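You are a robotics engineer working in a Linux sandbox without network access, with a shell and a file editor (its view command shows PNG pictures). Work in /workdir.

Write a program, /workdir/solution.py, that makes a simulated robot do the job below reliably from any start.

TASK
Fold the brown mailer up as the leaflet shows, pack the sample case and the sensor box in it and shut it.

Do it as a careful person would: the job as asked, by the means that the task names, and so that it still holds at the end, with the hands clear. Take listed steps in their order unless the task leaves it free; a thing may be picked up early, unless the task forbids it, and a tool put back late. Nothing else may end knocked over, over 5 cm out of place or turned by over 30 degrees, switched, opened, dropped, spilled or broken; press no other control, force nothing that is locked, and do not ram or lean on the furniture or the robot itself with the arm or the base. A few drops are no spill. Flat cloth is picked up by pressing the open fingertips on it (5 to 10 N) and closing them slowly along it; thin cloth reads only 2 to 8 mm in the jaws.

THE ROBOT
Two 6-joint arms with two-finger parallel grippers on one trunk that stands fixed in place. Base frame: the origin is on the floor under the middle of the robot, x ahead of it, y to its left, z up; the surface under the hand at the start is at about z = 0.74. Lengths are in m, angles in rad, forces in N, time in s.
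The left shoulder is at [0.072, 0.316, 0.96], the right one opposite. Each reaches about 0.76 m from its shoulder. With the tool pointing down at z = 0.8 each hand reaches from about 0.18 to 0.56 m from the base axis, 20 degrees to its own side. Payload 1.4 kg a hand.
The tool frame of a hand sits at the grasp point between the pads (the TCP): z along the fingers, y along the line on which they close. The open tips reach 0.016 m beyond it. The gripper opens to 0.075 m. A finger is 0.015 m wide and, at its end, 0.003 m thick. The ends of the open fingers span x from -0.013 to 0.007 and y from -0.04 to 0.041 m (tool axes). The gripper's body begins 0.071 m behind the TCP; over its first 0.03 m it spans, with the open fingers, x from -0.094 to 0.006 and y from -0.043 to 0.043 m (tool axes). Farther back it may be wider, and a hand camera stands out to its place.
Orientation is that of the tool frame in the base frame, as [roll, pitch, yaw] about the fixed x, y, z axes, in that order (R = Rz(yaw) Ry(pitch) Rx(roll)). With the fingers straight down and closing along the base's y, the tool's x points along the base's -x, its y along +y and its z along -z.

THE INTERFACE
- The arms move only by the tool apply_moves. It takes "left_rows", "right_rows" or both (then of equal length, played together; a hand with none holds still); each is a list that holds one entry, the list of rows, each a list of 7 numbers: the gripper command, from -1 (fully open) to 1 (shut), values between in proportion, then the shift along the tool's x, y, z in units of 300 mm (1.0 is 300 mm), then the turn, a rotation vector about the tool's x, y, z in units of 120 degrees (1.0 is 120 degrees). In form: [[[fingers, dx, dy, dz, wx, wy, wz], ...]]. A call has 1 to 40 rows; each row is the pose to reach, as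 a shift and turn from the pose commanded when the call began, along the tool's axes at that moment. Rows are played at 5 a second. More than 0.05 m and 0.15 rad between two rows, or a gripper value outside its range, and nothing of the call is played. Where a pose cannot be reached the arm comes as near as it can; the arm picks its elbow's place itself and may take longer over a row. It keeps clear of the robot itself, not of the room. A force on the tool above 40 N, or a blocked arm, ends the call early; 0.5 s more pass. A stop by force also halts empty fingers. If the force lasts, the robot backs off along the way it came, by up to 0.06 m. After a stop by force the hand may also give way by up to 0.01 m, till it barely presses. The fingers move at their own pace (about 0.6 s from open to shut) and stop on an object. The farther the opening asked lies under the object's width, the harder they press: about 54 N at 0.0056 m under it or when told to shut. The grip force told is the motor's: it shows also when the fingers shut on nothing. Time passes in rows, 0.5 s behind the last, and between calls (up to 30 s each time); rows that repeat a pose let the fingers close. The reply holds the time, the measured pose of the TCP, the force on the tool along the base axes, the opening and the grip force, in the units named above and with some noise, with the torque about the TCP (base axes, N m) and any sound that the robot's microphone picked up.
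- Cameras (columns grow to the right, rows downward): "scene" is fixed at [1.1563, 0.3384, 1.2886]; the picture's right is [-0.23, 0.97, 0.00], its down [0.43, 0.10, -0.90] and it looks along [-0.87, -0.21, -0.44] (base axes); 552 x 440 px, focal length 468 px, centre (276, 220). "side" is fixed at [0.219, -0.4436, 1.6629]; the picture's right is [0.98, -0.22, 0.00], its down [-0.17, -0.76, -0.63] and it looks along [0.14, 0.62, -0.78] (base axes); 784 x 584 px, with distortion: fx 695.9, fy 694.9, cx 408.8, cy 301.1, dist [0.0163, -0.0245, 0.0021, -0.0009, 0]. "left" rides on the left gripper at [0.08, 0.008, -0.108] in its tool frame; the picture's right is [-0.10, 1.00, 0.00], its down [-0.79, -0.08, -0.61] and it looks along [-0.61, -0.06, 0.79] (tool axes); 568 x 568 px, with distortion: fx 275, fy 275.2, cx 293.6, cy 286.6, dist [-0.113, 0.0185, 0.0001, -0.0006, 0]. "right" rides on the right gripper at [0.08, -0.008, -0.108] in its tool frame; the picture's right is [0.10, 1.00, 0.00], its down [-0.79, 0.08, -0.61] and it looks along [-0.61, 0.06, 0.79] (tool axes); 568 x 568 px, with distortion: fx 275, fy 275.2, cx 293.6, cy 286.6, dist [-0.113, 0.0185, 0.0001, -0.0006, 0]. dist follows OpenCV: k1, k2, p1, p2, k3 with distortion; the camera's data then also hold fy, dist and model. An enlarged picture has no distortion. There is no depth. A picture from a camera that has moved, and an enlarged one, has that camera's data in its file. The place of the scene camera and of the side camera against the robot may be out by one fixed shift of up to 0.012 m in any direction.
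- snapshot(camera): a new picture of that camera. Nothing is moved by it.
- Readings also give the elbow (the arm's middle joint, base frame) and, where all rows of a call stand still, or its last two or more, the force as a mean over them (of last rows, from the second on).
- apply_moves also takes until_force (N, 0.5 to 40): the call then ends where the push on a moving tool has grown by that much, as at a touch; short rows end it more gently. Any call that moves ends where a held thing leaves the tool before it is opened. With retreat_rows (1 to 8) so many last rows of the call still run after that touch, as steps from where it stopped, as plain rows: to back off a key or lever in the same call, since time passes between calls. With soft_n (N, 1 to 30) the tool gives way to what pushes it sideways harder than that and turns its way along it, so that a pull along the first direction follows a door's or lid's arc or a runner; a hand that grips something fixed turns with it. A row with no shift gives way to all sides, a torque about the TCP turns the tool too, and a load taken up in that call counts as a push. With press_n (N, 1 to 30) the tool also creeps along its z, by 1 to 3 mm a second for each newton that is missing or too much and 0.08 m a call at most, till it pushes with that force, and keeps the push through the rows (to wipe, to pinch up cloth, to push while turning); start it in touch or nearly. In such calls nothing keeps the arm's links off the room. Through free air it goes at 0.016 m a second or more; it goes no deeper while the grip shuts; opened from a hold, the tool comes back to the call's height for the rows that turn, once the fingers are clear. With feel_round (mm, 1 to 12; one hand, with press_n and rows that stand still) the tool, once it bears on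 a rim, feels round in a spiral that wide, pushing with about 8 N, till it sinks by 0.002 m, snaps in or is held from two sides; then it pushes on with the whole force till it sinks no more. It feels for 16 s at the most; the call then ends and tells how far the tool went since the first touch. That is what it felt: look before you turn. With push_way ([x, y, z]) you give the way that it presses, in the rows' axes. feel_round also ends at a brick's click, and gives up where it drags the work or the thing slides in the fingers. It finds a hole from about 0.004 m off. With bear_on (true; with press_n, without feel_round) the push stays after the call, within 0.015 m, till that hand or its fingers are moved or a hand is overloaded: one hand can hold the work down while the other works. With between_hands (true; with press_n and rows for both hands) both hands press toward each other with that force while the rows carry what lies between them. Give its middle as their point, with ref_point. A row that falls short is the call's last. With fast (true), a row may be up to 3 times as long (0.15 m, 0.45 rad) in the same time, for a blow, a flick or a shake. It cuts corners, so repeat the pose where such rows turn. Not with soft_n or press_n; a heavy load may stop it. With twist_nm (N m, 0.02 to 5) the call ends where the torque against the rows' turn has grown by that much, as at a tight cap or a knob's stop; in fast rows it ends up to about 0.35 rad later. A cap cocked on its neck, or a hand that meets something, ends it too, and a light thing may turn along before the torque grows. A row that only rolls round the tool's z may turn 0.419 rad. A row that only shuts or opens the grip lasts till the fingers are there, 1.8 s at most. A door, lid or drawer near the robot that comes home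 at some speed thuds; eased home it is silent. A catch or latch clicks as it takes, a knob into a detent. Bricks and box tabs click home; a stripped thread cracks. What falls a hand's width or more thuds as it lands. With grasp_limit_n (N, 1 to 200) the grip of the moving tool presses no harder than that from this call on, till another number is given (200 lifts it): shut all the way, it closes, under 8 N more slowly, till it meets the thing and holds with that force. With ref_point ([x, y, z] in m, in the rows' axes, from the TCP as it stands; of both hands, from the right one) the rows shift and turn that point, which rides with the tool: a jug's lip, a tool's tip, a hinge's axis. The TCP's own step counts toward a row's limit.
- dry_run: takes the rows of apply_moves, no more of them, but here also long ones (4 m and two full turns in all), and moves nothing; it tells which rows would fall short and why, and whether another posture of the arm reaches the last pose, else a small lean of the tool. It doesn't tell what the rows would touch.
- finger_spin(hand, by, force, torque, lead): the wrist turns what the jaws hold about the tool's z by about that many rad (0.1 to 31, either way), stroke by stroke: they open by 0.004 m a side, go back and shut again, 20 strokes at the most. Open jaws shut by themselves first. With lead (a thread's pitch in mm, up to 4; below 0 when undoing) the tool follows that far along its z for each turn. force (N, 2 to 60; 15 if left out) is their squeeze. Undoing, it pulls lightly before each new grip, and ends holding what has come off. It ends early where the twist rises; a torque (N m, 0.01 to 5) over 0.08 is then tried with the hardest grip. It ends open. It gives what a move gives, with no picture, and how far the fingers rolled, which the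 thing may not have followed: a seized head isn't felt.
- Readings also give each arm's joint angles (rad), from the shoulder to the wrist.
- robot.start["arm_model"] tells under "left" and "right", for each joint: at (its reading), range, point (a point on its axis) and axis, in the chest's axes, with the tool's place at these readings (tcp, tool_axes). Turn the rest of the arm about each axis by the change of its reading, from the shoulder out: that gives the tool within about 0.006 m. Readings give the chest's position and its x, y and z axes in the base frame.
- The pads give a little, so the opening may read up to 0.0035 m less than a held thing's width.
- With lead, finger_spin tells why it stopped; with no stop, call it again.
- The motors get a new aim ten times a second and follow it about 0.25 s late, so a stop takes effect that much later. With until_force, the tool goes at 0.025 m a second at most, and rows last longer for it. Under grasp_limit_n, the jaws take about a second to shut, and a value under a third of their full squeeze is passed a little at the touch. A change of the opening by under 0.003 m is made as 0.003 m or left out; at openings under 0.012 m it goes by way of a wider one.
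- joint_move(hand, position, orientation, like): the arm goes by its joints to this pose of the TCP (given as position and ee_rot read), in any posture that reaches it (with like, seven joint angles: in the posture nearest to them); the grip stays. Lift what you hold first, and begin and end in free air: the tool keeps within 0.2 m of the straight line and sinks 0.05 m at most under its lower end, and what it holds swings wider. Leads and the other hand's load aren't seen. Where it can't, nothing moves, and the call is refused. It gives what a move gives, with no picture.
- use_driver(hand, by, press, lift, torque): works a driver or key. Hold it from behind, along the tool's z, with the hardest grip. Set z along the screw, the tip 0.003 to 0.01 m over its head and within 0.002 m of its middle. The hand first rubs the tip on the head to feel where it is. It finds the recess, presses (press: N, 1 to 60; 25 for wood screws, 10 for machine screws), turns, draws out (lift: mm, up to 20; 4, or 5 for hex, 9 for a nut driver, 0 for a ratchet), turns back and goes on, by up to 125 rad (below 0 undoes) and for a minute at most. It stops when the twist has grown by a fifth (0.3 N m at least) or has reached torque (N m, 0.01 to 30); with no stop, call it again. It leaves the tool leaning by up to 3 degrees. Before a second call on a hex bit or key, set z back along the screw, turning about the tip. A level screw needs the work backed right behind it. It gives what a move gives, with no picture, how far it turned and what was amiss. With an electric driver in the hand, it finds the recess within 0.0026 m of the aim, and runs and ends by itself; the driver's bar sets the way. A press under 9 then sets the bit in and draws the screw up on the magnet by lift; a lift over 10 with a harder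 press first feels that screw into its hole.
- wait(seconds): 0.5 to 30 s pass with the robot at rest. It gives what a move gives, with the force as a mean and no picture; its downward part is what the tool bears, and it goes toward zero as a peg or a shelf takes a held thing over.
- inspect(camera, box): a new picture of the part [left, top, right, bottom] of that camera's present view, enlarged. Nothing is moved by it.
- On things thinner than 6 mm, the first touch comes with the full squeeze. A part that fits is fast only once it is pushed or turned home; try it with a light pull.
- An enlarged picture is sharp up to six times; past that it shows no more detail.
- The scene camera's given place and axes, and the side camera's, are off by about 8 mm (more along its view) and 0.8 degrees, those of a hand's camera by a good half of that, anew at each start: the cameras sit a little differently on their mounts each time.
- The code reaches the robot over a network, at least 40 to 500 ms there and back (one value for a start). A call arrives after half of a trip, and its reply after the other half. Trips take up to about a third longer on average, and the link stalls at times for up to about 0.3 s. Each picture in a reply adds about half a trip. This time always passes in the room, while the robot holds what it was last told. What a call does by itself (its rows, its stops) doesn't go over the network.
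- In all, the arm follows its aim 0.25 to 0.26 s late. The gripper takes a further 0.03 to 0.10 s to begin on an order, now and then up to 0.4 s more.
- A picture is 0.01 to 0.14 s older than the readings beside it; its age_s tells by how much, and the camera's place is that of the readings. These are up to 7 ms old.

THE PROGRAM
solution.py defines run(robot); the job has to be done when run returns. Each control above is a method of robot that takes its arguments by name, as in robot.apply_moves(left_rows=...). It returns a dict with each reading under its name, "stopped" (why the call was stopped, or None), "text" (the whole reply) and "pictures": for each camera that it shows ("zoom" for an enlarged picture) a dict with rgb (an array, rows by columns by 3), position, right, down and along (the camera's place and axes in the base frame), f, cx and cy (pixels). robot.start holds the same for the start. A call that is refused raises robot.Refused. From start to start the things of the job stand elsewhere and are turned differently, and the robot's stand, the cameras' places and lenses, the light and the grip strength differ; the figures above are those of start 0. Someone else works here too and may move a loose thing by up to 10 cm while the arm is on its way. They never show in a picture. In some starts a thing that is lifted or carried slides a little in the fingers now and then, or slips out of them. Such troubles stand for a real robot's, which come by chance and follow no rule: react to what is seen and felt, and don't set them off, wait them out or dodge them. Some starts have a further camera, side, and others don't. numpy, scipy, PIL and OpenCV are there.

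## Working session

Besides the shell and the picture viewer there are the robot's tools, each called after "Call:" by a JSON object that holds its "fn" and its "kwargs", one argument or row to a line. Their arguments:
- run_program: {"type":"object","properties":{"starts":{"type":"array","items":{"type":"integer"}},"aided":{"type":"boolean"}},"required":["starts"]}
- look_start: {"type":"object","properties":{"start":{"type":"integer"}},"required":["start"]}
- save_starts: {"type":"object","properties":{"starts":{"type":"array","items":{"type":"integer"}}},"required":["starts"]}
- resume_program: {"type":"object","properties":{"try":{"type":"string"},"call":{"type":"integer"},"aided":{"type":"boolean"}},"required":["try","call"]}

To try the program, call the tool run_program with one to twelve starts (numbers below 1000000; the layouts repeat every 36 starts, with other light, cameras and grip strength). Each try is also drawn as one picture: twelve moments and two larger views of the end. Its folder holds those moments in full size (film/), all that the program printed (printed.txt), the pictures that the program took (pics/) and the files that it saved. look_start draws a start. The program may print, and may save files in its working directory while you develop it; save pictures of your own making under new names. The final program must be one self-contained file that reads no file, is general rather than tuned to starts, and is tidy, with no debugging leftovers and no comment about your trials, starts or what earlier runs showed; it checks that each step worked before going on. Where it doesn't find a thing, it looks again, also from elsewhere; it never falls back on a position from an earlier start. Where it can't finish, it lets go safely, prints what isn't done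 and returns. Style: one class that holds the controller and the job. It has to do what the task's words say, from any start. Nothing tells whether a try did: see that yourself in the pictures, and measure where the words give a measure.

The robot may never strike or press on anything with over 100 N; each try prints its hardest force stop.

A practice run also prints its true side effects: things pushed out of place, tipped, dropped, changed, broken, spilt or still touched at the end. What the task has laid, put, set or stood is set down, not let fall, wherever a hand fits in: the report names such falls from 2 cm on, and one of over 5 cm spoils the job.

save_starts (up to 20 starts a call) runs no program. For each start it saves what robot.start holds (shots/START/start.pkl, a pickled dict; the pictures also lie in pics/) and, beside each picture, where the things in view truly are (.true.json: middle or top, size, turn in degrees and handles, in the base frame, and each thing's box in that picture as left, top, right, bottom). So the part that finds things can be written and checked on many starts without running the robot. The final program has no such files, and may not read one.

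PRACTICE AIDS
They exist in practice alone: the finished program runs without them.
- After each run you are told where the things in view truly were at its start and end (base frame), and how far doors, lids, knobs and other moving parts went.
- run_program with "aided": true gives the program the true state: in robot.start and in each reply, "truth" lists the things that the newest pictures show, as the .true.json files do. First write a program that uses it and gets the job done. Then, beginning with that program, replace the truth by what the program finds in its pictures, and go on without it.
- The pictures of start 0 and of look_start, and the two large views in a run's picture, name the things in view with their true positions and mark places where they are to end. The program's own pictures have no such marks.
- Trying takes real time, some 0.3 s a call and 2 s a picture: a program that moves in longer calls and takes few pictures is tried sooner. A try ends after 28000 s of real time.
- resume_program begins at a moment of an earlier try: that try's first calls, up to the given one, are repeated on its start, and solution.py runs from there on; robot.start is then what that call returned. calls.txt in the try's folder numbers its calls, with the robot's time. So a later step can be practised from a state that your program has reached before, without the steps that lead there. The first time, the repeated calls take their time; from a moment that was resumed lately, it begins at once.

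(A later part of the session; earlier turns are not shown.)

Call:
{"fn": "run_program", "kwargs": {
  "starts": [141,142,145,147,148,152,167,168,169,171,176,178],
  "aided": true
}}

```text
start 141: the program ran to its end; ended at 879 s after 420 calls; force stops 0; side effects: none; picture: runs/134_start141/film.png
truly, at the start (base frame, m): brown mailer middle [0.356, 0.027, 0.741], turned -83.0 degrees; sample case middle [0.545, 0.278, 0.749], turned 50.0 degrees; brown mailer inside top [0.36, 0.028, 0.743], turned -83.0 degrees; sensor box middle [0.305, -0.309, 0.75], turned -151.0 degrees; brown mailer right front ear middle [0.276, -0.119, 0.741], turned to -0.0 degrees (shut 90.0, open 0.0); brown mailer right outer wall middle [0.374, -0.112, 0.741], turned to 0.0 degrees (shut 90.0, open 0.0); brown mailer right wall top middle [0.379, -0.148, 0.741], turned to 0.0 degrees (shut 90.0, open 0.0); brown mailer front wall middle [0.258, 0.015, 0.741], turned to 0.0 degrees (shut 90.0, open 0.0); brown mailer right inner wall middle [0.383, -0.183, 0.741], turned to 0.0 degrees (shut 90.0, open 0.0); brown mailer right back ear middle [0.47, -0.094, 0.741], turned to 0.0 degrees (shut 90.0, open 0.0); brown mailer back wall middle [0.454, 0.04, 0.741], turned to -0.0 degrees (shut 90.0, open 0.0); brown mailer left front ear middle [0.242, 0.149, 0.741], turned to -0.0 degrees (shut 90.0, open 0.0); brown mailer right lid wing middle [0.568, -0.068, 0.741], turned to 0.0 degrees (shut 90.0, open 0.0); brown mailer left outer wall middle [0.338, 0.167, 0.741], turned to 0.0 degrees (shut 90.0, open 0.0); brown mailer left inner wall middle [0.329, 0.238, 0.741], turned to 0.0 degrees (shut 90.0, open 0.0); brown mailer lid middle [0.551,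 0.052, 0.741], turned to -0.0 degrees (shut 90.0, open 0.0)
truly, at the end (base frame, m): brown mailer middle [0.401, -0.002, 0.741], turned -87.0 degrees; sample case middle [0.385, -0.002, 0.752], turned -89.0 degrees; brown mailer inside top [0.405, -0.002, 0.743], turned -87.0 degrees; sensor box middle [0.439, -0.002, 0.753], turned -88.0 degrees; brown mailer right wall top middle [0.407, -0.107, 0.806], turned to 93.4 degrees (shut 90.0, open 0.0); brown mailer left wall top middle [0.396, 0.103, 0.806], turned to 93.0 degrees (shut 90.0, open 0.0); brown mailer right outer wall middle [0.407, -0.11, 0.774], turned to 89.6 degrees (shut 90.0, open 0.0); brown mailer right front ear middle [0.37, -0.109, 0.773], turned to 89.6 degrees (shut 90.0, open 0.0); brown mailer left outer wall middle [0.396, 0.107, 0.774], turned to 89.6 degrees (shut 90.0, open 0.0); brown mailer right lid wing middle [0.406, -0.099, 0.78], turned to 89.1 degrees (shut 90.0, open 0.0); brown mailer right inner wall middle [0.406, -0.103, 0.774], turned to 86.0 degrees (shut 90.0, open 0.0); brown mailer left lid wing middle [0.396, 0.095, 0.78], turned to 89.1 degrees (shut 90.0, open 0.0); brown mailer left front ear middle [0.359, 0.101, 0.773], turned to 89.6 degrees (shut 90.0, open 0.0); brown mailer left inner wall middle [0.396, 0.099, 0.774], turned to 86.4 degrees (shut 90.0, open 0.0); brown mailer left back ear middle [0.432, 0.105, 0.772], turned to 89.6 degrees (shut 90.0, open 0.0); brown mailer right back ear middle [0.442, -0.105, 0.772], turned to 89.6 degrees (shut 90.0, open 0.0)
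truly, parts that move: brown mailer right front ear turns from 90 (shut) to 0 (open) degrees: -0 at the start, -0 to 130.9 on the way, 89.6 at the end; brown mailer right outer wall turns from 90 (shut) to 0 (open) degrees: 0 at the start, 0 to 110 on the way, 89.6 at the end; brown mailer right wall top turns from 90 (shut) to 0 (open) degrees: 0 at the start, 0 to 99.8 on the way, 93.4 at the end; brown mailer front wall turns from 90 (shut) to 0 (open) degrees: 0 at the start, -0.1 to 92 on the way, 89.2 at the end; brown mailer right inner wall turns from 90 (shut) to 0 (open) degrees: 0 at the start, 0 to 103.8 on the way, 86 at the end; brown mailer right back ear turns from 90 (shut) to 0 (open) degrees: 0 at the start, 0 to 129.3 on the way, 89.6 at the end; brown mailer back wall turns from 90 (shut) to 0 (open) degrees: -0 at the start, -0.4 to 92 on the way, 91.2 at the end; brown mailer left front ear turns from 90 (shut) to 0 (open) degrees: -0 at the start, -0 to 132.3 on the way, 89.6 at the end
The mailer is folded, packed and shut.

start 142: the program ran to its end; ended at 1197 s after 473 calls; force stops 0; side effects: none; picture: runs/134_start142/film.png
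truly, at the start (base frame, m): brown mailer middle [0.372, 0.141, 0.741], turned -177.0 degrees; sample case middle [0.402, 0.397, 0.749], turned -155.0 degrees; brown mailer inside top [0.372, 0.137, 0.743], turned -177.0 degrees; sensor box middle [0.594, -0.283, 0.75], turned 33.0 degrees; brown mailer tuck flap middle [0.388, -0.149, 0.741], turned to -0.0 degrees (shut 90.0, open 0.0); brown mailer right front ear middle [0.231, 0.231, 0.741], turned to -0.0 degrees (shut 90.0, open 0.0); brown mailer front wall middle [0.366, 0.24, 0.741], turned to 0.0 degrees (shut 90.0, open 0.0); brown mailer lid middle [0.383, -0.055, 0.741], turned to 0.0 degrees (shut 90.0, open 0.0); brown mailer right lid wing middle [0.262, -0.063, 0.741], turned to 0.0 degrees (shut 90.0, open 0.0)
truly, at the end (base frame, m): brown mailer middle [0.405, -0.009, 0.741], turned -88.0 degrees; sample case middle [0.388, -0.015, 0.752], turned 93.0 degrees; brown mailer inside top [0.409, -0.009, 0.743], turned -88.0 degrees; sensor box middle [0.442, -0.016, 0.753], turned 93.0 degrees; brown mailer right wall top middle [0.408, -0.114, 0.806], turned to 93.3 degrees (shut 90.0, open 0.0); brown mailer left wall top middle [0.402, 0.096, 0.806], turned to 93.0 degrees (shut 90.0, open 0.0); brown mailer right outer wall middle [0.408, -0.118, 0.774], turned to 89.6 degrees (shut 90.0, open 0.0); brown mailer right front ear middle [0.371, -0.115, 0.773], turned to 89.6 degrees (shut 90.0, open 0.0); brown mailer right lid wing middle [0.407, -0.107, 0.78], turned to 89.1 degrees (shut 90.0, open 0.0); brown mailer right inner wall middle [0.408, -0.111, 0.774], turned to 86.0 degrees (shut 90.0, open 0.0); brown mailer right back ear middle [0.444, -0.113, 0.772], turned to 89.6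 degrees (shut 90.0, open 0.0); brown mailer left outer wall middle [0.402, 0.099, 0.774], turned to 89.6 degrees (shut 90.0, open 0.0); brown mailer left front ear middle [0.365, 0.095, 0.773], turned to 89.6 degrees (shut 90.0, open 0.0); brown mailer left lid wing middle [0.402, 0.088, 0.78], turned to 89.1 degrees (shut 90.0, open 0.0); brown mailer left inner wall middle [0.402, 0.092, 0.774], turned to 86.4 degrees (shut 90.0, open 0.0); brown mailer left back ear middle [0.438, 0.097, 0.772], turned to 89.6 degrees (shut 90.0, open 0.0)
truly, parts that move: brown mailer tuck flap turns from 90 (shut) to 0 (open) degrees: -0 at the start, -0 to 126.1 on the way, 88.7 at the end; brown mailer right front ear turns from 90 (shut) to 0 (open) degrees: -0 at the start, -0 to 131.9 on the way, 89.6 at the end; brown mailer front wall turns from 90 (shut) to 0 (open) degrees: 0 at the start, -0.6 to 92 on the way, 89.2 at the end; brown mailer lid turns from 90 (shut) to 0 (open) degrees: 0 at the start, -0.6 to 90.9 on the way, 90.9 at the end; brown mailer right lid wing turns from 90 (shut) to 0 (open) degrees: 0 at the start, -0.1 to 93 on the way, 89.1 at the end; brown mailer left lid wing turns from 90 (shut) to 0 (open) degrees: 0 at the start, 0 to 94.3 on the way, 89.1 at the end; brown mailer back wall turns from 90 (shut) to 0 (open) degrees: -0 at the start, -0.1 to 92 on the way, 91.2 at the end; brown mailer right back ear turns from 90 (shut) to 0 (open) degrees: 0 at the start, 0 to 130 on the way, 89.6 at the end
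Trying again to crease the blank: the back ear is out of reach.
The mailer is folded, packed and shut.

start 145: the program ran to its end; ended at 1024 s after 440 calls; force stops 0; side effects: none; picture: runs/134_start145/film.png
truly, at the start (base frame, m): brown mailer middle [0.411, 0.107, 0.741], turned 25.0 degrees; sample case middle [0.464, 0.479, 0.749], turned -102.0 degrees; brown mailer inside top [0.41, 0.11, 0.743], turned 25.0 degrees; sensor box middle [0.478, -0.228, 0.75], turned -177.0 degrees; brown mailer tuck flap middle [0.287, 0.369, 0.741], turned to -0.0 degrees (shut 90.0, open 0.0); brown mailer right lid wing middle [0.436, 0.337, 0.741], turned to 0.0 degrees (shut 90.0, open 0.0); brown mailer lid middle [0.327, 0.284, 0.741], turned to 0.0 degrees (shut 90.0, open 0.0); brown mailer left lid wing middle [0.217, 0.233, 0.741], turned to 0.0 degrees (shut 90.0, open 0.0); brown mailer left front ear middle [0.332, -0.04, 0.741], turned to -0.0 degrees (shut 90.0, open 0.0)
truly, at the end (base frame, m): brown mailer middle [0.401, -0.003, 0.741], turned -87.0 degrees; sample case middle [0.386, -0.007, 0.752], turned 94.0 degrees; brown mailer inside top [0.405, -0.003, 0.743], turned -87.0 degrees; sensor box middle [0.439, -0.006, 0.753], turned -87.0 degrees; brown mailer right wall top middle [0.406, -0.108, 0.806], turned to 93.1 degrees (shut 90.0, open 0.0); brown mailer left wall top middle [0.397, 0.102, 0.806], turned to 93.1 degrees (shut 90.0, open 0.0); brown mailer right outer wall middle [0.406, -0.111, 0.774], turned to 89.6 degrees (shut 90.0, open 0.0); brown mailer right front ear middle [0.369, -0.11, 0.773], turned to 89.6 degrees (shut 90.0, open 0.0); brown mailer left outer wall middle [0.397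, 0.105, 0.774], turned to 89.6 degrees (shut 90.0, open 0.0); brown mailer right lid wing middle [0.405, -0.1, 0.78], turned to 89.1 degrees (shut 90.0, open 0.0); brown mailer left lid wing middle [0.397, 0.094, 0.78], turned to 89.1 degrees (shut 90.0, open 0.0); brown mailer right inner wall middle [0.406, -0.104, 0.774], turned to 86.2 degrees (shut 90.0, open 0.0); brown mailer left front ear middle [0.36, 0.1, 0.773], turned to 89.6 degrees (shut 90.0, open 0.0); brown mailer left inner wall middle [0.397, 0.098, 0.774], turned to 86.3 degrees (shut 90.0, open 0.0); brown mailer left back ear middle [0.433, 0.104, 0.772], turned to 89.6 degrees (shut 90.0, open 0.0); brown mailer right back ear middle [0.442, -0.106, 0.772], turned to 89.6 degrees (shut 90.0, open 0.0)
truly, parts that move: brown mailer tuck flap turns from 90 (shut) to 0 (open) degrees: -0 at the start, -0 to 130.1 on the way, 88.8 at the end; brown mailer right lid wing turns from 90 (shut) to 0 (open) degrees: 0 at the start, 0 to 93.5 on the way, 89.1 at the end; brown mailer lid turns from 90 (shut) to 0 (open) degrees: 0 at the start, -4.3 to 90.9 on the way, 90.9 at the end; brown mailer left lid wing turns from 90 (shut) to 0 (open) degrees: 0 at the start, -1.7 to 93.6 on the way, 89.1 at the end; brown mailer left front ear turns from 90 (shut) to 0 (open) degrees: -0 at the start, -0 to 131.4 on the way, 89.6 at the end; brown mailer front wall turns from 90 (shut) to 0 (open) degrees: 0 at the start, -1.3 to 92 on the way, 89.2 at the end; brown mailer left inner wall turns from 90 (shut) to 0 (open) degrees: 0 at the start, 0 to 109.6 on the way, 86.3 at the end; brown mailer left wall top turns from 90 (shut) to 0 (open) degrees: 0 at the start, 0 to 99 on the way, 93.1 at the end
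The mailer is folded, packed and shut.

start 147: the program ran to its end; ended at 1019 s after 427 calls; force stops 0; side effects: none; picture: runs/134_start147/film.png
truly, at the start (base frame, m): brown mailer middle [0.397, 0.145, 0.741], turned 21.0 degrees; sample case middle [0.482, 0.517, 0.749], turned 35.0 degrees; brown mailer inside top [0.396, 0.148, 0.743], turned 21.0 degrees; sensor box middle [0.437, -0.248, 0.75], turned -94.0 degrees; brown mailer back wall middle [0.361, 0.237, 0.741], turned to -0.0 degrees (shut 90.0, open 0.0); brown mailer lid middle [0.326, 0.328, 0.741], turned to 0.0 degrees (shut 90.0, open 0.0); brown mailer left back ear middle [0.236, 0.187, 0.741], turned to 0.0 degrees (shut 90.0, open 0.0); brown mailer left lid wing middle [0.212, 0.285, 0.741], turned to 0.0 degrees (shut 90.0, open 0.0); brown mailer left front ear middle [0.307, 0.005, 0.741], turned to -0.0 degrees (shut 90.0, open 0.0); brown mailer left outer wall middle [0.266, 0.093, 0.741], turned to 0.0 degrees (shut 90.0, open 0.0); brown mailer left wall top middle [0.233, 0.08, 0.741], turned to 0.0 degrees (shut 90.0, open 0.0); brown mailer left inner wall middle [0.2, 0.067, 0.741], turned to 0.0 degrees (shut 90.0, open 0.0); brown mailer right back ear middle [0.487, 0.285, 0.741], turned to 0.0 degrees (shut 90.0, open 0.0); brown mailer tuck flap middle [0.292, 0.415, 0.741], turned to -0.0 degrees (shut 90.0, open 0.0); brown mailer right lid wing middle [0.438, 0.373, 0.741], turned to 0.0 degrees (shut 90.0, open 0.0); brown mailer right outer wall middle [0.529, 0.196, 0.741], turned to 0.0 degrees (shut 90.0, open 0.0)
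truly, at the end (base frame, m): brown mailer middle [0.401, -0.004, 0.741], turned -88.0 degrees; sample case middle [0.386, -0.011, 0.752], turned -87.0 degrees; brown mailer inside top [0.405, -0.004, 0.743], turned -88.0 degrees; sensor box middle [0.44, -0.013, 0.753], turned -86.0 degrees; brown mailer right wall top middle [0.404, -0.11, 0.806], turned to 93.2 degrees (shut 90.0, open 0.0); brown mailer left wall top middle [0.397, 0.101, 0.806], turned to 92.9 degrees (shut 90.0, open 0.0); brown mailer right outer wall middle [0.404, -0.113, 0.774], turned to 89.6 degrees (shut 90.0, open 0.0); brown mailer right front ear middle [0.367, -0.111, 0.773], turned to 89.6 degrees (shut 90.0, open 0.0); brown mailer right lid wing middle [0.404, -0.102, 0.78], turned to 89.1 degrees (shut 90.0, open 0.0); brown mailer right inner wall middle [0.404, -0.106, 0.774], turned to 86.2 degrees (shut 90.0, open 0.0); brown mailer left outer wall middle [0.397, 0.104, 0.774], turned to 89.6 degrees (shut 90.0, open 0.0); brown mailer left lid wing middle [0.397, 0.093, 0.78], turned to 89.1 degrees (shut 90.0, open 0.0); brown mailer left front ear middle [0.36, 0.099, 0.773], turned to 89.6 degrees (shut 90.0, open 0.0); brown mailer right back ear middle [0.44, -0.108, 0.772], turned to 89.6 degrees (shut 90.0, open 0.0); brown mailer left inner wall middle [0.397, 0.097, 0.774], turned to 86.4 degrees (shut 90.0, open 0.0); brown mailer left back ear middle [0.433, 0.102, 0.772], turned to 89.6 degrees (shut 90.0, open 0.0)
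truly, parts that move: brown mailer back wall turns from 90 (shut) to 0 (open) degrees: -0 at the start, -0.1 to 91.9 on the way, 91.1 at the end; brown mailer lid turns from 90 (shut) to 0 (open) degrees: 0 at the start, -1.7 to 90.9 on the way, 90.9 at the end; brown mailer left back ear turns from 90 (shut) to 0 (open) degrees: 0 at the start, 0 to 128.5 on the way, 89.6 at the end; brown mailer left lid wing turns from 90 (shut) to 0 (open) degrees: 0 at the start, 0 to 95.2 on the way, 89.1 at the end; brown mailer left front ear turns from 90 (shut) to 0 (open) degrees: -0 at the start, -0 to 130.9 on the way, 89.6 at the end; brown mailer left outer wall turns from 90 (shut) to 0 (open) degrees: 0 at the start, 0 to 109.8 on the way, 89.6 at the end; brown mailer left wall top turns from 90 (shut) to 0 (open) degrees: 0 at the start, 0 to 99.1 on the way, 92.9 at the end; brown mailer left inner wall turns from 90 (shut) to 0 (open) degrees: 0 at the start, 0 to 107.4 on the way, 86.4 at the end
The mailer is folded, packed and shut.

start 148: the program ran to its end; ended at 1008 s after 409 calls; force stops 0; side effects: none; picture: runs/134_start148/film.png
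truly, at the start (base frame, m): brown mailer middle [0.467, 0.093, 0.741], turned -165.0 degrees; sample case middle [0.374, 0.407, 0.749], turned -57.0 degrees; brown mailer inside top [0.468, 0.09, 0.743], turned -165.0 degrees; sensor box middle [0.461, -0.361, 0.75], turned 82.0 degrees; brown mailer front wall middle [0.441, 0.189, 0.741], turned to 0.0 degrees (shut 90.0, open 0.0); brown mailer right front ear middle [0.311, 0.153, 0.741], turned to -0.0 degrees (shut 90.0, open 0.0); brown mailer right outer wall middle [0.331, 0.057, 0.741], turned to -0.0 degrees (shut 90.0, open 0.0); brown mailer right wall top middle [0.296, 0.048, 0.741], turned to -0.0 degrees (shut 90.0, open 0.0); brown mailer right inner wall middle [0.262, 0.038, 0.741], turned to -0.0 degrees (shut 90.0, open 0.0); brown mailer left front ear middle [0.572, 0.223, 0.741], turned to -0.0 degrees (shut 90.0, open 0.0); brown mailer right back ear middle [0.362, -0.036, 0.741], turned to 0.0 degrees (shut 90.0, open 0.0); brown mailer back wall middle [0.492, -0.002, 0.741], turned to -0.0 degrees (shut 90.0, open 0.0); brown mailer left outer wall middle [0.603, 0.13, 0.741], turned to 0.0 degrees (shut 90.0, open 0.0); brown mailer left wall top middle [0.638, 0.139, 0.741], turned to 0.0 degrees (shut 90.0, open 0.0); brown mailer left back ear middle [0.622, 0.034, 0.741], turned to 0.0 degrees (shut 90.0, open 0.0); brown mailer left inner wall middle [0.672, 0.149, 0.741], turned to 0.0 degrees (shut 90.0, open 0.0)
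truly, at the end (base frame, m): brown mailer middle [0.4, -0.005, 0.741], turned -87.0 degrees; sample case middle [0.383, -0.004, 0.752], turned 97.0 degrees; brown mailer inside top [0.404, -0.004, 0.743], turned -87.0 degrees; sensor box middle [0.438, -0.007, 0.753], turned -86.0 degrees; brown mailer right wall top middle [0.406, -0.11, 0.806], turned to 93.2 degrees (shut 90.0, open 0.0); brown mailer left wall top middle [0.395, 0.101, 0.806], turned to 92.9 degrees (shut 90.0, open 0.0); brown mailer right outer wall middle [0.406, -0.113, 0.774], turned to 89.6 degrees (shut 90.0, open 0.0); brown mailer right front ear middle [0.369, -0.111, 0.773], turned to 89.6 degrees (shut 90.0, open 0.0); brown mailer right lid wing middle [0.405, -0.102, 0.78], turned to 89.1 degrees (shut 90.0, open 0.0); brown mailer right inner wall middle [0.406, -0.106, 0.774], turned to 86.2 degrees (shut 90.0, open 0.0); brown mailer left outer wall middle [0.395, 0.104, 0.774], turned to 89.6 degrees (shut 90.0, open 0.0); brown mailer right back ear middle [0.442, -0.108, 0.772], turned to 89.6 degrees (shut 90.0, open 0.0); brown mailer left lid wing middle [0.395, 0.093, 0.78], turned to 89.1 degrees (shut 90.0, open 0.0); brown mailer left front ear middle [0.358, 0.099, 0.773], turned to 89.6 degrees (shut 90.0, open 0.0); brown mailer left inner wall middle [0.395, 0.097, 0.774], turned to 86.4 degrees (shut 90.0, open 0.0); brown mailer left back ear middle [0.431, 0.102, 0.772], turned to 89.6 degrees (shut 90.0, open 0.0)
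truly, parts that move: brown mailer front wall turns from 90 (shut) to 0 (open) degrees: 0 at the start, -0.1 to 92 on the way, 89.2 at the end; brown mailer right front ear turns from 90 (shut) to 0 (open) degrees: -0 at the start, -0 to 132.6 on the way, 89.6 at the end; brown mailer right outer wall turns from 90 (shut) to 0 (open) degrees: -0 at the start, -0 to 109.4 on the way, 89.6 at the end; brown mailer right wall top turns from 90 (shut) to 0 (open) degrees: -0 at the start, -0 to 99.6 on the way, 93.2 at the end; brown mailer right inner wall turns from 90 (shut) to 0 (open) degrees: -0 at the start, -0 to 105.3 on the way, 86.2 at the end; brown mailer left front ear turns from 90 (shut) to 0 (open) degrees: -0 at the start, -0 to 131.5 on the way, 89.6 at the end; brown mailer right back ear turns from 90 (shut) to 0 (open) degrees: 0 at the start, 0 to 129.3 on the way, 89.6 at the end; brown mailer back wall turns from 90 (shut) to 0 (open) degrees: -0 at the start, -0.1 to 92 on the way, 91.2 at the end
The mailer is folded, packed and shut.

start 152: the program ran to its end; ended at 1018 s after 478 calls; force stops 0; side effects: none; picture: runs/134_start152/film.png
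truly, at the start (base frame, m): brown mailer middle [0.535, 0.203, 0.741], turned 97.0 degrees; sample case middle [0.545, 0.495, 0.749], turned -177.0 degrees; brown mailer inside top [0.531, 0.202, 0.743], turned 97.0 degrees; sensor box middle [0.704, -0.14, 0.75], turned 39.0 degrees; brown mailer right lid wing middle [0.324, 0.299, 0.741], turned to 0.0 degrees (shut 90.0, open 0.0); brown mailer right back ear middle [0.421, 0.325, 0.741], turned to 0.0 degrees (shut 90.0, open 0.0); brown mailer right inner wall middle [0.509, 0.413, 0.741], turned to 0.0 degrees (shut 90.0, open 0.0); brown mailer right wall top middle [0.513, 0.378, 0.741], turned to 0.0 degrees (shut 90.0, open 0.0); brown mailer tuck flap middle [0.247, 0.168, 0.741], turned to -0.0 degrees (shut 90.0, open 0.0)
truly, at the end (base frame, m): brown mailer middle [0.403, -0.004, 0.741], turned -89.0 degrees; sample case middle [0.386, -0.009, 0.752], turned 92.0 degrees; brown mailer inside top [0.407, -0.004, 0.743], turned -89.0 degrees; sensor box middle [0.44, -0.012, 0.753], turned 91.0 degrees; brown mailer right wall top middle [0.405, -0.109, 0.806], turned to 93.0 degrees (shut 90.0, open 0.0); brown mailer left wall top middle [0.4, 0.101, 0.806], turned to 93.0 degrees (shut 90.0, open 0.0); brown mailer right outer wall middle [0.405, -0.113, 0.774], turned to 89.6 degrees (shut 90.0, open 0.0); brown mailer right front ear middle [0.368, -0.11, 0.773], turned to 89.6 degrees (shut 90.0, open 0.0); brown mailer right lid wing middle [0.405, -0.101, 0.78], turned to 89.1 degrees (shut 90.0, open 0.0); brown mailer right inner wall middle [0.405, -0.105, 0.774], turned to 86.3 degrees (shut 90.0, open 0.0); brown mailer left outer wall middle [0.4, 0.104, 0.774], turned to 89.6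 degrees (shut 90.0, open 0.0); brown mailer left front ear middle [0.363, 0.1, 0.773], turned to 89.6 degrees (shut 90.0, open 0.0); brown mailer right back ear middle [0.441, -0.108, 0.772], turned to 89.6 degrees (shut 90.0, open 0.0); brown mailer left lid wing middle [0.4, 0.093, 0.78], turned to 89.1 degrees (shut 90.0, open 0.0); brown mailer left inner wall middle [0.401, 0.097, 0.774], turned to 86.4 degrees (shut 90.0, open 0.0); brown mailer left back ear middle [0.436, 0.102, 0.772], turned to 89.6 degrees (shut 90.0, open 0.0)
truly, parts that move: brown mailer right lid wing turns from 90 (shut) to 0 (open) degrees: 0 at the start, 0 to 93.5 on the way, 89.1 at the end; brown mailer right back ear turns from 90 (shut) to 0 (open) degrees: 0 at the start, 0 to 129.1 on the way, 89.6 at the end; brown mailer right inner wall turns from 90 (shut) to 0 (open) degrees: 0 at the start, 0 to 110.5 on the way, 86.3 at the end; brown mailer right wall top turns from 90 (shut) to 0 (open) degrees: 0 at the start, 0 to 98.2 on the way, 93 at the end; brown mailer tuck flap turns from 90 (shut) to 0 (open) degrees: -0 at the start, -0.6 to 129.6 on the way, 88.7 at the end; brown mailer left inner wall turns from 90 (shut) to 0 (open) degrees: 0 at the start, 0 to 110.2 on the way, 86.4 at the end; brown mailer left lid wing turns from 90 (shut) to 0 (open) degrees: 0 at the start, 0 to 94.3 on the way, 89.1 at the end; brown mailer left back ear turns from 90 (shut) to 0 (open) degrees: 0 at the start, 0 to 129.1 on the way, 89.6 at the end
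The mailer is folded, packed and shut.

start 167: the program ran to its end; ended at 994 s after 427 calls; force stops 0; side effects: none; picture: runs/134_start167/film.png
truly, at the start (base frame, m): brown mailer middle [0.358, 0.316, 0.741], turned 154.0 degrees; sample case middle [0.289, 0.573, 0.749], turned -20.0 degrees; brown mailer inside top [0.357, 0.312, 0.743], turned 154.0 degrees; sensor box middle [0.484, -0.257, 0.75], turned 41.0 degrees; brown mailer right back ear middle [0.194, 0.286, 0.741], turned to 0.0 degrees (shut 90.0, open 0.0); brown mailer right outer wall middle [0.231, 0.377, 0.741], turned to -0.0 degrees (shut 90.0, open 0.0); brown mailer right wall top middle [0.199, 0.392, 0.741], turned to -0.0 degrees (shut 90.0, open 0.0); brown mailer right inner wall middle [0.167, 0.408, 0.741], turned to -0.0 degrees (shut 90.0, open 0.0); brown mailer back wall middle [0.315, 0.226, 0.741], turned to -0.0 degrees (shut 90.0, open 0.0); brown mailer right lid wing middle [0.163, 0.19, 0.741], turned to 0.0 degrees (shut 90.0, open 0.0); brown mailer right front ear middle [0.279, 0.462, 0.741], turned to -0.0 degrees (shut 90.0, open 0.0); brown mailer lid middle [0.273, 0.139, 0.741], turned to -0.0 degrees (shut 90.0, open 0.0); brown mailer front wall middle [0.401, 0.405, 0.741], turned to 0.0 degrees (shut 90.0, open 0.0); brown mailer left back ear middle [0.438, 0.169, 0.741], turned to 0.0 degrees (shut 90.0, open 0.0); brown mailer tuck flap middle [0.233, 0.054, 0.741], turned to -0.0 degrees (shut 90.0, open 0.0); brown mailer left outer wall middle [0.485, 0.255, 0.741], turned to 0.0 degrees (shut 90.0, open 0.0)
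truly, at the end (base frame, m): brown mailer middle [0.397, -0.004, 0.741], turned -87.0 degrees; sample case middle [0.382, -0.004, 0.752], turned 93.0 degrees; brown mailer inside top [0.401, -0.004, 0.743], turned -87.0 degrees; sensor box middle [0.434, -0.004, 0.753], turned 93.0 degrees; brown mailer right wall top middle [0.403, -0.109, 0.806], turned to 93.1 degrees (shut 90.0, open 0.0); brown mailer left wall top middle [0.392, 0.101, 0.806], turned to 93.0 degrees (shut 90.0, open 0.0); brown mailer right outer wall middle [0.403, -0.113, 0.774], turned to 89.6 degrees (shut 90.0, open 0.0); brown mailer right front ear middle [0.366, -0.111, 0.773], turned to 89.6 degrees (shut 90.0, open 0.0); brown mailer right lid wing middle [0.402, -0.101, 0.78], turned to 89.1 degrees (shut 90.0, open 0.0); brown mailer right inner wall middle [0.403, -0.105, 0.774], turned to 86.2 degrees (shut 90.0, open 0.0); brown mailer left outer wall middle [0.392, 0.104, 0.774], turned to 89.6 degrees (shut 90.0, open 0.0); brown mailer right back ear middle [0.439, -0.107, 0.772], turned to 89.6 degrees (shut 90.0, open 0.0); brown mailer left lid wing middle [0.392, 0.093, 0.78], turned to 89.1 degrees (shut 90.0, open 0.0); brown mailer left front ear middle [0.355, 0.099, 0.773], turned to 89.6 degrees (shut 90.0, open 0.0); brown mailer left inner wall middle [0.392, 0.097, 0.774], turned to 86.4 degrees (shut 90.0, open 0.0); brown mailer left back ear middle [0.428, 0.103, 0.772], turned to 89.6 degrees (shut 90.0, open 0.0)
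truly, parts that move: brown mailer right back ear turns from 90 (shut) to 0 (open) degrees: 0 at the start, 0 to 128.5 on the way, 89.6 at the end; brown mailer right outer wall turns from 90 (shut) to 0 (open) degrees: -0 at the start, -0 to 110 on the way, 89.6 at the end; brown mailer right wall top turns from 90 (shut) to 0 (open) degrees: -0 at the start, -0 to 99.5 on the way, 93.1 at the end; brown mailer right inner wall turns from 90 (shut) to 0 (open) degrees: -0 at the start, -0 to 111.6 on the way, 86.2 at the end; brown mailer back wall turns from 90 (shut) to 0 (open) degrees: -0 at the start, -0.5 to 92 on the way, 91.2 at the end; brown mailer right lid wing turns from 90 (shut) to 0 (open) degrees: 0 at the start, 0 to 93.8 on the way, 89.1 at the end; brown mailer right front ear turns from 90 (shut) to 0 (open) degrees: -0 at the start, -0 to 131.8 on the way, 89.6 at the end; brown mailer lid turns from 90 (shut) to 0 (open) degrees: -0 at the start, -4.6 to 90.9 on the way, 90.9 at the end
The mailer is folded, packed and shut.

start 168: the program ran to its end; ended at 1029 s after 423 calls; force stops 0; side effects: none; picture: runs/134_start168/film.png
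truly, at the start (base frame, m): brown mailer middle [0.375, -0.133, 0.741], turned 33.0 degrees; sample case middle [0.352, 0.318, 0.749], turned -15.0 degrees; brown mailer inside top [0.373, -0.129, 0.743], turned 33.0 degrees; sensor box middle [0.329, -0.409, 0.75], turned 6.0 degrees; brown mailer lid middle [0.268, 0.032, 0.741], turned to 0.0 degrees (shut 90.0, open 0.0); brown mailer tuck flap middle [0.217, 0.111, 0.741], turned to -0.0 degrees (shut 90.0, open 0.0); brown mailer right lid wing middle [0.369, 0.099, 0.741], turned to 0.0 degrees (shut 90.0, open 0.0); brown mailer back wall middle [0.321, -0.049, 0.741], turned to -0.0 degrees (shut 90.0, open 0.0); brown mailer left outer wall middle [0.256, -0.209, 0.741], turned to 0.0 degrees (shut 90.0, open 0.0); brown mailer left lid wing middle [0.165, -0.033, 0.741], turned to 0.0 degrees (shut 90.0, open 0.0); brown mailer left wall top middle [0.226, -0.229, 0.741], turned to 0.0 degrees (shut 90.0, open 0.0); brown mailer left back ear middle [0.208, -0.124, 0.741], turned to 0.0 degrees (shut 90.0, open 0.0); brown mailer left inner wall middle [0.197, -0.248, 0.741], turned to 0.0 degrees (shut 90.0, open 0.0); brown mailer left front ear middle [0.315, -0.288, 0.741], turned to -0.0 degrees (shut 90.0, open 0.0); brown mailer right back ear middle [0.435, 0.023, 0.741], turned to 0.0 degrees (shut 90.0, open 0.0); brown mailer front wall middle [0.429, -0.216, 0.741], turned to 0.0 degrees (shut 90.0, open 0.0)
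truly, at the end (base frame, m): brown mailer middle [0.4, -0.007, 0.741], turned -87.0 degrees; sample case middle [0.382, -0.017, 0.752], turned -84.0 degrees; brown mailer inside top [0.404, -0.006, 0.743], turned -87.0 degrees; sensor box middle [0.437, -0.019, 0.753], turned 94.0 degrees; brown mailer right wall top middle [0.405, -0.112, 0.806], turned to 93.3 degrees (shut 90.0, open 0.0); brown mailer left wall top middle [0.395, 0.098, 0.806], turned to 92.9 degrees (shut 90.0, open 0.0); brown mailer right outer wall middle [0.405, -0.115, 0.774], turned to 89.6 degrees (shut 90.0, open 0.0); brown mailer right front ear middle [0.368, -0.113, 0.773], turned to 89.6 degrees (shut 90.0, open 0.0); brown mailer right lid wing middle [0.404, -0.104, 0.78], turned to 89.1 degrees (shut 90.0, open 0.0); brown mailer right inner wall middle [0.405, -0.108, 0.774], turned to 86.1 degrees (shut 90.0, open 0.0); brown mailer left outer wall middle [0.395, 0.102, 0.774], turned to 89.6 degrees (shut 90.0, open 0.0); brown mailer right back ear middle [0.441, -0.11, 0.772], turned to 89.6 degrees (shut 90.0, open 0.0); brown mailer left lid wing middle [0.395, 0.091, 0.78], turned to 89.1 degrees (shut 90.0, open 0.0); brown mailer left front ear middle [0.358, 0.097, 0.773], turned to 89.6 degrees (shut 90.0, open 0.0); brown mailer left inner wall middle [0.395, 0.095, 0.774], turned to 86.4 degrees (shut 90.0, open 0.0); brown mailer left back ear middle [0.431, 0.1, 0.772], turned to 89.6 degrees (shut 90.0, open 0.0)
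truly, parts that move: brown mailer lid turns from 90 (shut) to 0 (open) degrees: 0 at the start, -0.9 to 90.9 on the way, 90.9 at the end; brown mailer tuck flap turns from 90 (shut) to 0 (open) degrees: -0 at the start, -0 to 126.8 on the way, 88.8 at the end; brown mailer right lid wing turns from 90 (shut) to 0 (open) degrees: 0 at the start, 0 to 93.7 on the way, 89.1 at the end; brown mailer back wall turns from 90 (shut) to 0 (open) degrees: -0 at the start, -0.2 to 91.3 on the way, 91.2 at the end; brown mailer left outer wall turns from 90 (shut) to 0 (open) degrees: 0 at the start, 0 to 110.1 on the way, 89.6 at the end; brown mailer left lid wing turns from 90 (shut) to 0 (open) degrees: 0 at the start, -0.7 to 94.1 on the way, 89.1 at the end; brown mailer left wall top turns from 90 (shut) to 0 (open) degrees: 0 at the start, 0 to 99 on the way, 92.9 at the end; brown mailer left back ear turns from 90 (shut) to 0 (open) degrees: 0 at the start, 0 to 130.8 on the way, 89.6 at the end
The mailer is folded, packed and shut.

start 169: the program ran to its end; ended at 865 s after 412 calls; force stops 0; side effects: none; picture: runs/134_start169/film.png
truly, at the start (base frame, m): brown mailer middle [0.393, 0.061, 0.741], turned -12.0 degrees; sample case middle [0.237, 0.508, 0.749], turned 81.0 degrees; brown mailer inside top [0.394, 0.065, 0.743], turned -12.0 degrees; sensor box middle [0.397, -0.151, 0.75], turned 120.0 degrees; brown mailer left front ear middle [0.241, -0.007, 0.741], turned to -0.0 degrees (shut 90.0, open 0.0); brown mailer front wall middle [0.373, -0.035, 0.741], turned to 0.0 degrees (shut 90.0, open 0.0); brown mailer left outer wall middle [0.255, 0.09, 0.741], turned to -0.0 degrees (shut 90.0, open 0.0);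 brown mailer left wall top middle [0.22, 0.097, 0.741], turned to 0.0 degrees (shut 90.0, open 0.0); brown mailer left lid wing middle [0.315, 0.28, 0.741], turned to 0.0 degrees (shut 90.0, open 0.0); brown mailer left inner wall middle [0.186, 0.104, 0.741], turned to -0.0 degrees (shut 90.0, open 0.0); brown mailer left back ear middle [0.281, 0.184, 0.741], turned to 0.0 degrees (shut 90.0, open 0.0); brown mailer lid middle [0.433, 0.254, 0.741], turned to 0.0 degrees (shut 90.0, open 0.0); brown mailer back wall middle [0.413, 0.158, 0.741], turned to -0.0 degrees (shut 90.0, open 0.0); brown mailer tuck flap middle [0.452, 0.346, 0.741], turned to -0.0 degrees (shut 90.0, open 0.0); brown mailer right front ear middle [0.506, -0.062, 0.741], turned to -0.0 degrees (shut 90.0, open 0.0); brown mailer right outer wall middle [0.531, 0.033, 0.741], turned to 0.0 degrees (shut 90.0, open 0.0)
truly, at the end (base frame, m): brown mailer middle [0.403, -0.005, 0.741], turned -89.0 degrees; sample case middle [0.383, -0.01, 0.752], turned -93.0 degrees; brown mailer inside top [0.407, -0.005, 0.743], turned -89.0 degrees; sensor box middle [0.441, -0.015, 0.753], turned -89.0 degrees; brown mailer right wall top middle [0.404, -0.11, 0.806], turned to 93.0 degrees (shut 90.0, open 0.0); brown mailer left wall top middle [0.401, 0.1, 0.806], turned to 93.0 degrees (shut 90.0, open 0.0); brown mailer right outer wall middle [0.404, -0.113, 0.774], turned to 89.6 degrees (shut 90.0, open 0.0); brown mailer right front ear middle [0.367, -0.11, 0.773], turned to 89.6 degrees (shut 90.0, open 0.0); brown mailer right lid wing middle [0.404, -0.102, 0.78], turned to 89.1 degrees (shut 90.0, open 0.0); brown mailer left outer wall middle [0.401, 0.104, 0.774], turned to 89.6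 degrees (shut 90.0, open 0.0); brown mailer right inner wall middle [0.404, -0.106, 0.774], turned to 86.4 degrees (shut 90.0, open 0.0); brown mailer left front ear middle [0.365, 0.1, 0.773], turned to 89.6 degrees (shut 90.0, open 0.0); brown mailer left lid wing middle [0.401, 0.092, 0.78], turned to 89.1 degrees (shut 90.0, open 0.0); brown mailer left inner wall middle [0.402, 0.096, 0.774], turned to 86.4 degrees (shut 90.0, open 0.0); brown mailer right back ear middle [0.44, -0.11, 0.772], turned to 89.6 degrees (shut 90.0, open 0.0); brown mailer left back ear middle [0.437, 0.101, 0.772], turned to 89.6 degrees (shut 90.0, open 0.0)
truly, parts that move: brown mailer left front ear turns from 90 (shut) to 0 (open) degrees: -0 at the start, -0 to 134.1 on the way, 89.6 at the end; brown mailer front wall turns from 90 (shut) to 0 (open) degrees: 0 at the start, -0.1 to 92 on the way, 89.2 at the end; brown mailer left outer wall turns from 90 (shut) to 0 (open) degrees: -0 at the start, -0 to 108.4 on the way, 89.6 at the end; brown mailer left wall top turns from 90 (shut) to 0 (open) degrees: 0 at the start, 0 to 99.2 on the way, 93 at the end; brown mailer left lid wing turns from 90 (shut) to 0 (open) degrees: 0 at the start, -1.1 to 95.5 on the way, 89.1 at the end; brown mailer left inner wall turns from 90 (shut) to 0 (open) degrees: -0 at the start, -0 to 107.6 on the way, 86.4 at the end; brown mailer left back ear turns from 90 (shut) to 0 (open) degrees: 0 at the start, 0 to 133.9 on the way, 89.6 at the end; brown mailer lid turns from 90 (shut) to 0 (open) degrees: 0 at the start, -1.2 to 90.9 on the way, 90.9 at the end
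The mailer is folded, packed and shut.

start 171: the program ran to its end; ended at 1010 s after 435 calls; force stops 0; side effects: none; picture: runs/134_start171/film.png
truly, at the start (base frame, m): brown mailer middle [0.539, 0.043, 0.741], turned 94.0 degrees; sample case middle [0.388, 0.29, 0.749], turned -143.0 degrees; brown mailer inside top [0.535, 0.043, 0.743], turned 94.0 degrees; sensor box middle [0.537, -0.27, 0.75], turned 165.0 degrees; brown mailer right lid wing middle [0.333, 0.15, 0.741], turned to 0.0 degrees (shut 90.0, open 0.0); brown mailer left lid wing middle [0.35, -0.092, 0.741], turned to 0.0 degrees (shut 90.0, open 0.0); brown mailer right back ear middle [0.432, 0.171, 0.741], turned to 0.0 degrees (shut 90.0, open 0.0); brown mailer lid middle [0.343, 0.029, 0.741], turned to 0.0 degrees (shut 90.0, open 0.0); brown mailer left back ear middle [0.451, -0.098, 0.741], turned to 0.0 degrees (shut 90.0, open 0.0); brown mailer tuck flap middle [0.249, 0.022, 0.741], turned to -0.0 degrees (shut 90.0, open 0.0); brown mailer back wall middle [0.44, 0.036, 0.741], turned to -0.0 degrees (shut 90.0, open 0.0); brown mailer right outer wall middle [0.529, 0.184, 0.741], turned to 0.0 degrees (shut 90.0, open 0.0); brown mailer right wall top middle [0.526, 0.219, 0.741], turned to 0.0 degrees (shut 90.0, open 0.0); brown mailer right inner wall middle [0.524, 0.255, 0.741], turned to 0.0 degrees (shut 90.0, open 0.0); brown mailer left outer wall middle [0.549, -0.098, 0.741], turned to 0.0 degrees (shut 90.0, open 0.0); brown mailer left wall top middle [0.551, -0.133, 0.741], turned to 0.0 degrees (shut 90.0, open 0.0)
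truly, at the end (base frame, m): brown mailer middle [0.402, -0.007, 0.741], turned -88.0 degrees; brown mailer inside top [0.406, -0.007, 0.743], turned -88.0 degrees; sensor box middle [0.439, -0.016, 0.753], turned -87.0 degrees; brown mailer right wall top middle [0.406, -0.112, 0.806], turned to 93.1 degrees (shut 90.0, open 0.0); brown mailer left wall top middle [0.398, 0.098, 0.806], turned to 93.0 degrees (shut 90.0, open 0.0); brown mailer right outer wall middle [0.406, -0.115, 0.774], turned to 89.6 degrees (shut 90.0, open 0.0); brown mailer right front ear middle [0.369, -0.113, 0.773], turned to 89.6 degrees (shut 90.0, open 0.0); brown mailer right lid wing middle [0.405, -0.104, 0.78], turned to 89.1 degrees (shut 90.0, open 0.0); brown mailer right inner wall middle [0.406, -0.108, 0.774], turned to 86.2 degrees (shut 90.0, open 0.0); brown mailer left outer wall middle [0.398, 0.102, 0.774], turned to 89.6 degrees (shut 90.0, open 0.0); brown mailer left front ear middle [0.361, 0.097, 0.773], turned to 89.6 degrees (shut 90.0, open 0.0); brown mailer left lid wing middle [0.398, 0.091, 0.78], turned to 89.1 degrees (shut 90.0, open 0.0); brown mailer left inner wall middle [0.398, 0.095, 0.774], turned to 86.4 degrees (shut 90.0, open 0.0); brown mailer right back ear middle [0.442, -0.11, 0.772], turned to 89.6 degrees (shut 90.0, open 0.0); brown mailer left back ear middle [0.434, 0.1, 0.772], turned to 89.6 degrees (shut 90.0, open 0.0); brown mailer lid middle [0.402, -0.007, 0.804], turned to 90.9 degrees (shut 90.0, open 0.0)
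truly, parts that move: brown mailer right lid wing turns from 90 (shut) to 0 (open) degrees: 0 at the start, 0 to 95.1 on the way, 89.1 at the end; brown mailer left lid wing turns from 90 (shut) to 0 (open) degrees: 0 at the start, 0 to 93.2 on the way, 89.1 at the end; brown mailer right back ear turns from 90 (shut) to 0 (open) degrees: 0 at the start, 0 to 129.3 on the way, 89.6 at the end; brown mailer lid turns from 90 (shut) to 0 (open) degrees: 0 at the start, -4 to 90.9 on the way, 90.9 at the end; brown mailer left back ear turns from 90 (shut) to 0 (open) degrees: 0 at the start, 0 to 124.9 on the way, 89.6 at the end; brown mailer tuck flap turns from 90 (shut) to 0 (open) degrees: -0 at the start, -0 to 127.9 on the way, 88.8 at the end; brown mailer back wall turns from 90 (shut) to 0 (open) degrees: -0 at the start, -0.6 to 92 on the way, 91.2 at the end; brown mailer right outer wall turns from 90 (shut) to 0 (open) degrees: 0 at the start, 0 to 109.4 on the way, 89.6 at the end
The mailer is folded, packed and shut.

start 176: the program ran to its end; ended at 864 s after 400 calls; force stops 0; side effects: none; picture: runs/134_start176/film.png
truly, at the start (base frame, m): brown mailer middle [0.498, -0.007, 0.741], turned 46.0 degrees; sample case middle [0.541, 0.42, 0.749], turned -74.0 degrees; brown mailer inside top [0.495, -0.004, 0.743], turned 46.0 degrees; sensor box middle [0.429, -0.358, 0.75], turned -149.0 degrees; brown mailer lid middle [0.356, 0.13, 0.741], turned to 0.0 degrees (shut 90.0, open 0.0); brown mailer tuck flap middle [0.289, 0.195, 0.741], turned to -0.0 degrees (shut 90.0, open 0.0); brown mailer left back ear middle [0.334, -0.036, 0.741], turned to 0.0 degrees (shut 90.0, open 0.0); brown mailer left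 wall top middle [0.375, -0.134, 0.741], turned to 0.0 degrees (shut 90.0, open 0.0); brown mailer left inner wall middle [0.35, -0.16, 0.741], turned to 0.0 degrees (shut 90.0, open 0.0); brown mailer left outer wall middle [0.4, -0.108, 0.741], turned to 0.0 degrees (shut 90.0, open 0.0); brown mailer right lid wing middle [0.439, 0.218, 0.741], turned to 0.0 degrees (shut 90.0, open 0.0); brown mailer back wall middle [0.426, 0.062, 0.741], turned to -0.0 degrees (shut 90.0, open 0.0); brown mailer left lid wing middle [0.271, 0.043, 0.741], turned to 0.0 degrees (shut 90.0, open 0.0); brown mailer right back ear middle [0.521, 0.158, 0.741], turned to 0.0 degrees (shut 90.0, open 0.0); brown mailer left front ear middle [0.474, -0.172, 0.741], turned to -0.0 degrees (shut 90.0, open 0.0); brown mailer front wall middle [0.569, -0.075, 0.741], turned to 0.0 degrees (shut 90.0, open 0.0)
truly, at the end (base frame, m): brown mailer middle [0.401, -0.006, 0.741], turned -89.0 degrees; sample case middle [0.385, -0.007, 0.752], turned 93.0 degrees; brown mailer inside top [0.405, -0.006, 0.743], turned -89.0 degrees; sensor box middle [0.439, -0.007, 0.753], turned -88.0 degrees; brown mailer right wall top middle [0.403, -0.111, 0.806], turned to 93.1 degrees (shut 90.0, open 0.0); brown mailer left wall top middle [0.398, 0.099, 0.806], turned to 93.0 degrees (shut 90.0, open 0.0); brown mailer right outer wall middle [0.403, -0.115, 0.774], turned to 89.6 degrees (shut 90.0, open 0.0); brown mailer right front ear middle [0.366, -0.112, 0.773], turned to 89.6 degrees (shut 90.0, open 0.0); brown mailer right lid wing middle [0.403, -0.104, 0.78], turned to 89.1 degrees (shut 90.0, open 0.0); brown mailer right inner wall middle [0.403, -0.108, 0.774], turned to 86.3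 degrees (shut 90.0, open 0.0); brown mailer left outer wall middle [0.398, 0.102, 0.774], turned to 89.6 degrees (shut 90.0, open 0.0); brown mailer right back ear middle [0.439, -0.11, 0.772], turned to 89.6 degrees (shut 90.0, open 0.0); brown mailer left front ear middle [0.361, 0.098, 0.773], turned to 89.6 degrees (shut 90.0, open 0.0); brown mailer left lid wing middle [0.398, 0.091, 0.78], turned to 89.1 degrees (shut 90.0, open 0.0); brown mailer left inner wall middle [0.398, 0.095, 0.774], turned to 86.4 degrees (shut 90.0, open 0.0); brown mailer left back ear middle [0.434, 0.1, 0.772], turned to 89.6 degrees (shut 90.0, open 0.0)
truly, parts that move: brown mailer lid turns from 90 (shut) to 0 (open) degrees: 0 at the start, -0.7 to 90.9 on the way, 90.9 at the end; brown mailer tuck flap turns from 90 (shut) to 0 (open) degrees: -0 at the start, -0.1 to 125.6 on the way, 88.8 at the end; brown mailer left back ear turns from 90 (shut) to 0 (open) degrees: 0 at the start, 0 to 128.4 on the way, 89.6 at the end; brown mailer left wall top turns from 90 (shut) to 0 (open) degrees: 0 at the start, 0 to 99.3 on the way, 93 at the end; brown mailer left inner wall turns from 90 (shut) to 0 (open) degrees: 0 at the start, 0 to 108.9 on the way, 86.4 at the end; brown mailer left outer wall turns from 90 (shut) to 0 (open) degrees: 0 at the start, 0 to 110.6 on the way, 89.6 at the end; brown mailer right lid wing turns from 90 (shut) to 0 (open) degrees: 0 at the start, 0 to 93.4 on the way, 89.1 at the end; brown mailer back wall turns from 90 (shut) to 0 (open) degrees: -0 at the start, -0 to 92 on the way, 91.2 at the end
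The mailer is folded, packed and shut.

start 178: the program ran to its end; ended at 1180 s after 513 calls; force stops 0; side effects: none; picture: runs/134_start178/film.png
truly, at the start (base frame, m): brown mailer middle [0.372, 0.141, 0.741], turned -177.0 degrees; sample case middle [0.402, 0.397, 0.749], turned -155.0 degrees; brown mailer inside top [0.372, 0.137, 0.743], turned -177.0 degrees; sensor box middle [0.594, -0.283, 0.75], turned 33.0 degrees; brown mailer tuck flap middle [0.388, -0.149, 0.741], turned to -0.0 degrees (shut 90.0, open 0.0); brown mailer right front ear middle [0.231, 0.231, 0.741], turned to -0.0 degrees (shut 90.0, open 0.0); brown mailer right lid wing middle [0.262, -0.063, 0.741], turned to 0.0 degrees (shut 90.0, open 0.0); brown mailer front wall middle [0.366, 0.24, 0.741], turned to 0.0 degrees (shut 90.0, open 0.0); brown mailer lid middle [0.383, -0.055, 0.741], turned to 0.0 degrees (shut 90.0, open 0.0)
truly, at the end (base frame, m): brown mailer middle [0.41, -0.01, 0.741], turned -89.0 degrees; sample case middle [0.393, -0.015, 0.752], turned 92.0 degrees; sensor box middle [0.447, -0.019, 0.753], turned 92.0 degrees; brown mailer right wall top middle [0.412, -0.115, 0.806], turned to 93.1 degrees (shut 90.0, open 0.0); brown mailer left wall top middle [0.409, 0.095, 0.806], turned to 93.0 degrees (shut 90.0, open 0.0); brown mailer right outer wall middle [0.412, -0.119, 0.774], turned to 89.6 degrees (shut 90.0, open 0.0); brown mailer right front ear middle [0.375, -0.116, 0.773], turned to 89.6 degrees (shut 90.0, open 0.0); brown mailer right lid wing middle [0.412, -0.108, 0.78], turned to 89.1 degrees (shut 90.0, open 0.0); brown mailer right inner wall middle [0.412, -0.112, 0.774], turned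 to 86.3 degrees (shut 90.0, open 0.0); brown mailer right back ear middle [0.448, -0.115, 0.772], turned to 89.6 degrees (shut 90.0, open 0.0); brown mailer left outer wall middle [0.409, 0.098, 0.774], turned to 89.6 degrees (shut 90.0, open 0.0); brown mailer left front ear middle [0.372, 0.094, 0.773], turned to 89.6 degrees (shut 90.0, open 0.0); brown mailer left lid wing middle [0.409, 0.087, 0.78], turned to 89.1 degrees (shut 90.0, open 0.0); brown mailer left inner wall middle [0.409, 0.091, 0.774], turned to 86.4 degrees (shut 90.0, open 0.0); brown mailer lid middle [0.411, -0.01, 0.804], turned to 90.9 degrees (shut 90.0, open 0.0); brown mailer front wall middle [0.343, -0.011, 0.774], turned to 89.2 degrees (shut 90.0, open 0.0)
truly, parts that move: brown mailer tuck flap turns from 90 (shut) to 0 (open) degrees: -0 at the start, -0 to 125.5 on the way, 88.8 at the end; brown mailer right front ear turns from 90 (shut) to 0 (open) degrees: -0 at the start, -0 to 132.5 on the way, 89.6 at the end; brown mailer right lid wing turns from 90 (shut) to 0 (open) degrees: 0 at the start, 0 to 93.4 on the way, 89.1 at the end; brown mailer front wall turns from 90 (shut) to 0 (open) degrees: 0 at the start, -0.4 to 92 on the way, 89.2 at the end; brown mailer lid turns from 90 (shut) to 0 (open) degrees: 0 at the start, -1 to 90.9 on the way, 90.9 at the end; brown mailer left lid wing turns from 90 (shut) to 0 (open) degrees: 0 at the start, 0 to 94.4 on the way, 89.1 at the end; brown mailer back wall turns from 90 (shut) to 0 (open) degrees: -0 at the start, -0 to 92 on the way, 91.2 at the end; brown mailer right back ear turns from 90 (shut) to 0 (open) degrees: 0 at the start, 0 to 129 on the way, 89.6 at the end
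Trying again to crease the blank: the back ear is out of reach.
Trying again to crease the blank: the back ear is out of reach.
The mailer is folded, packed and shut.
```

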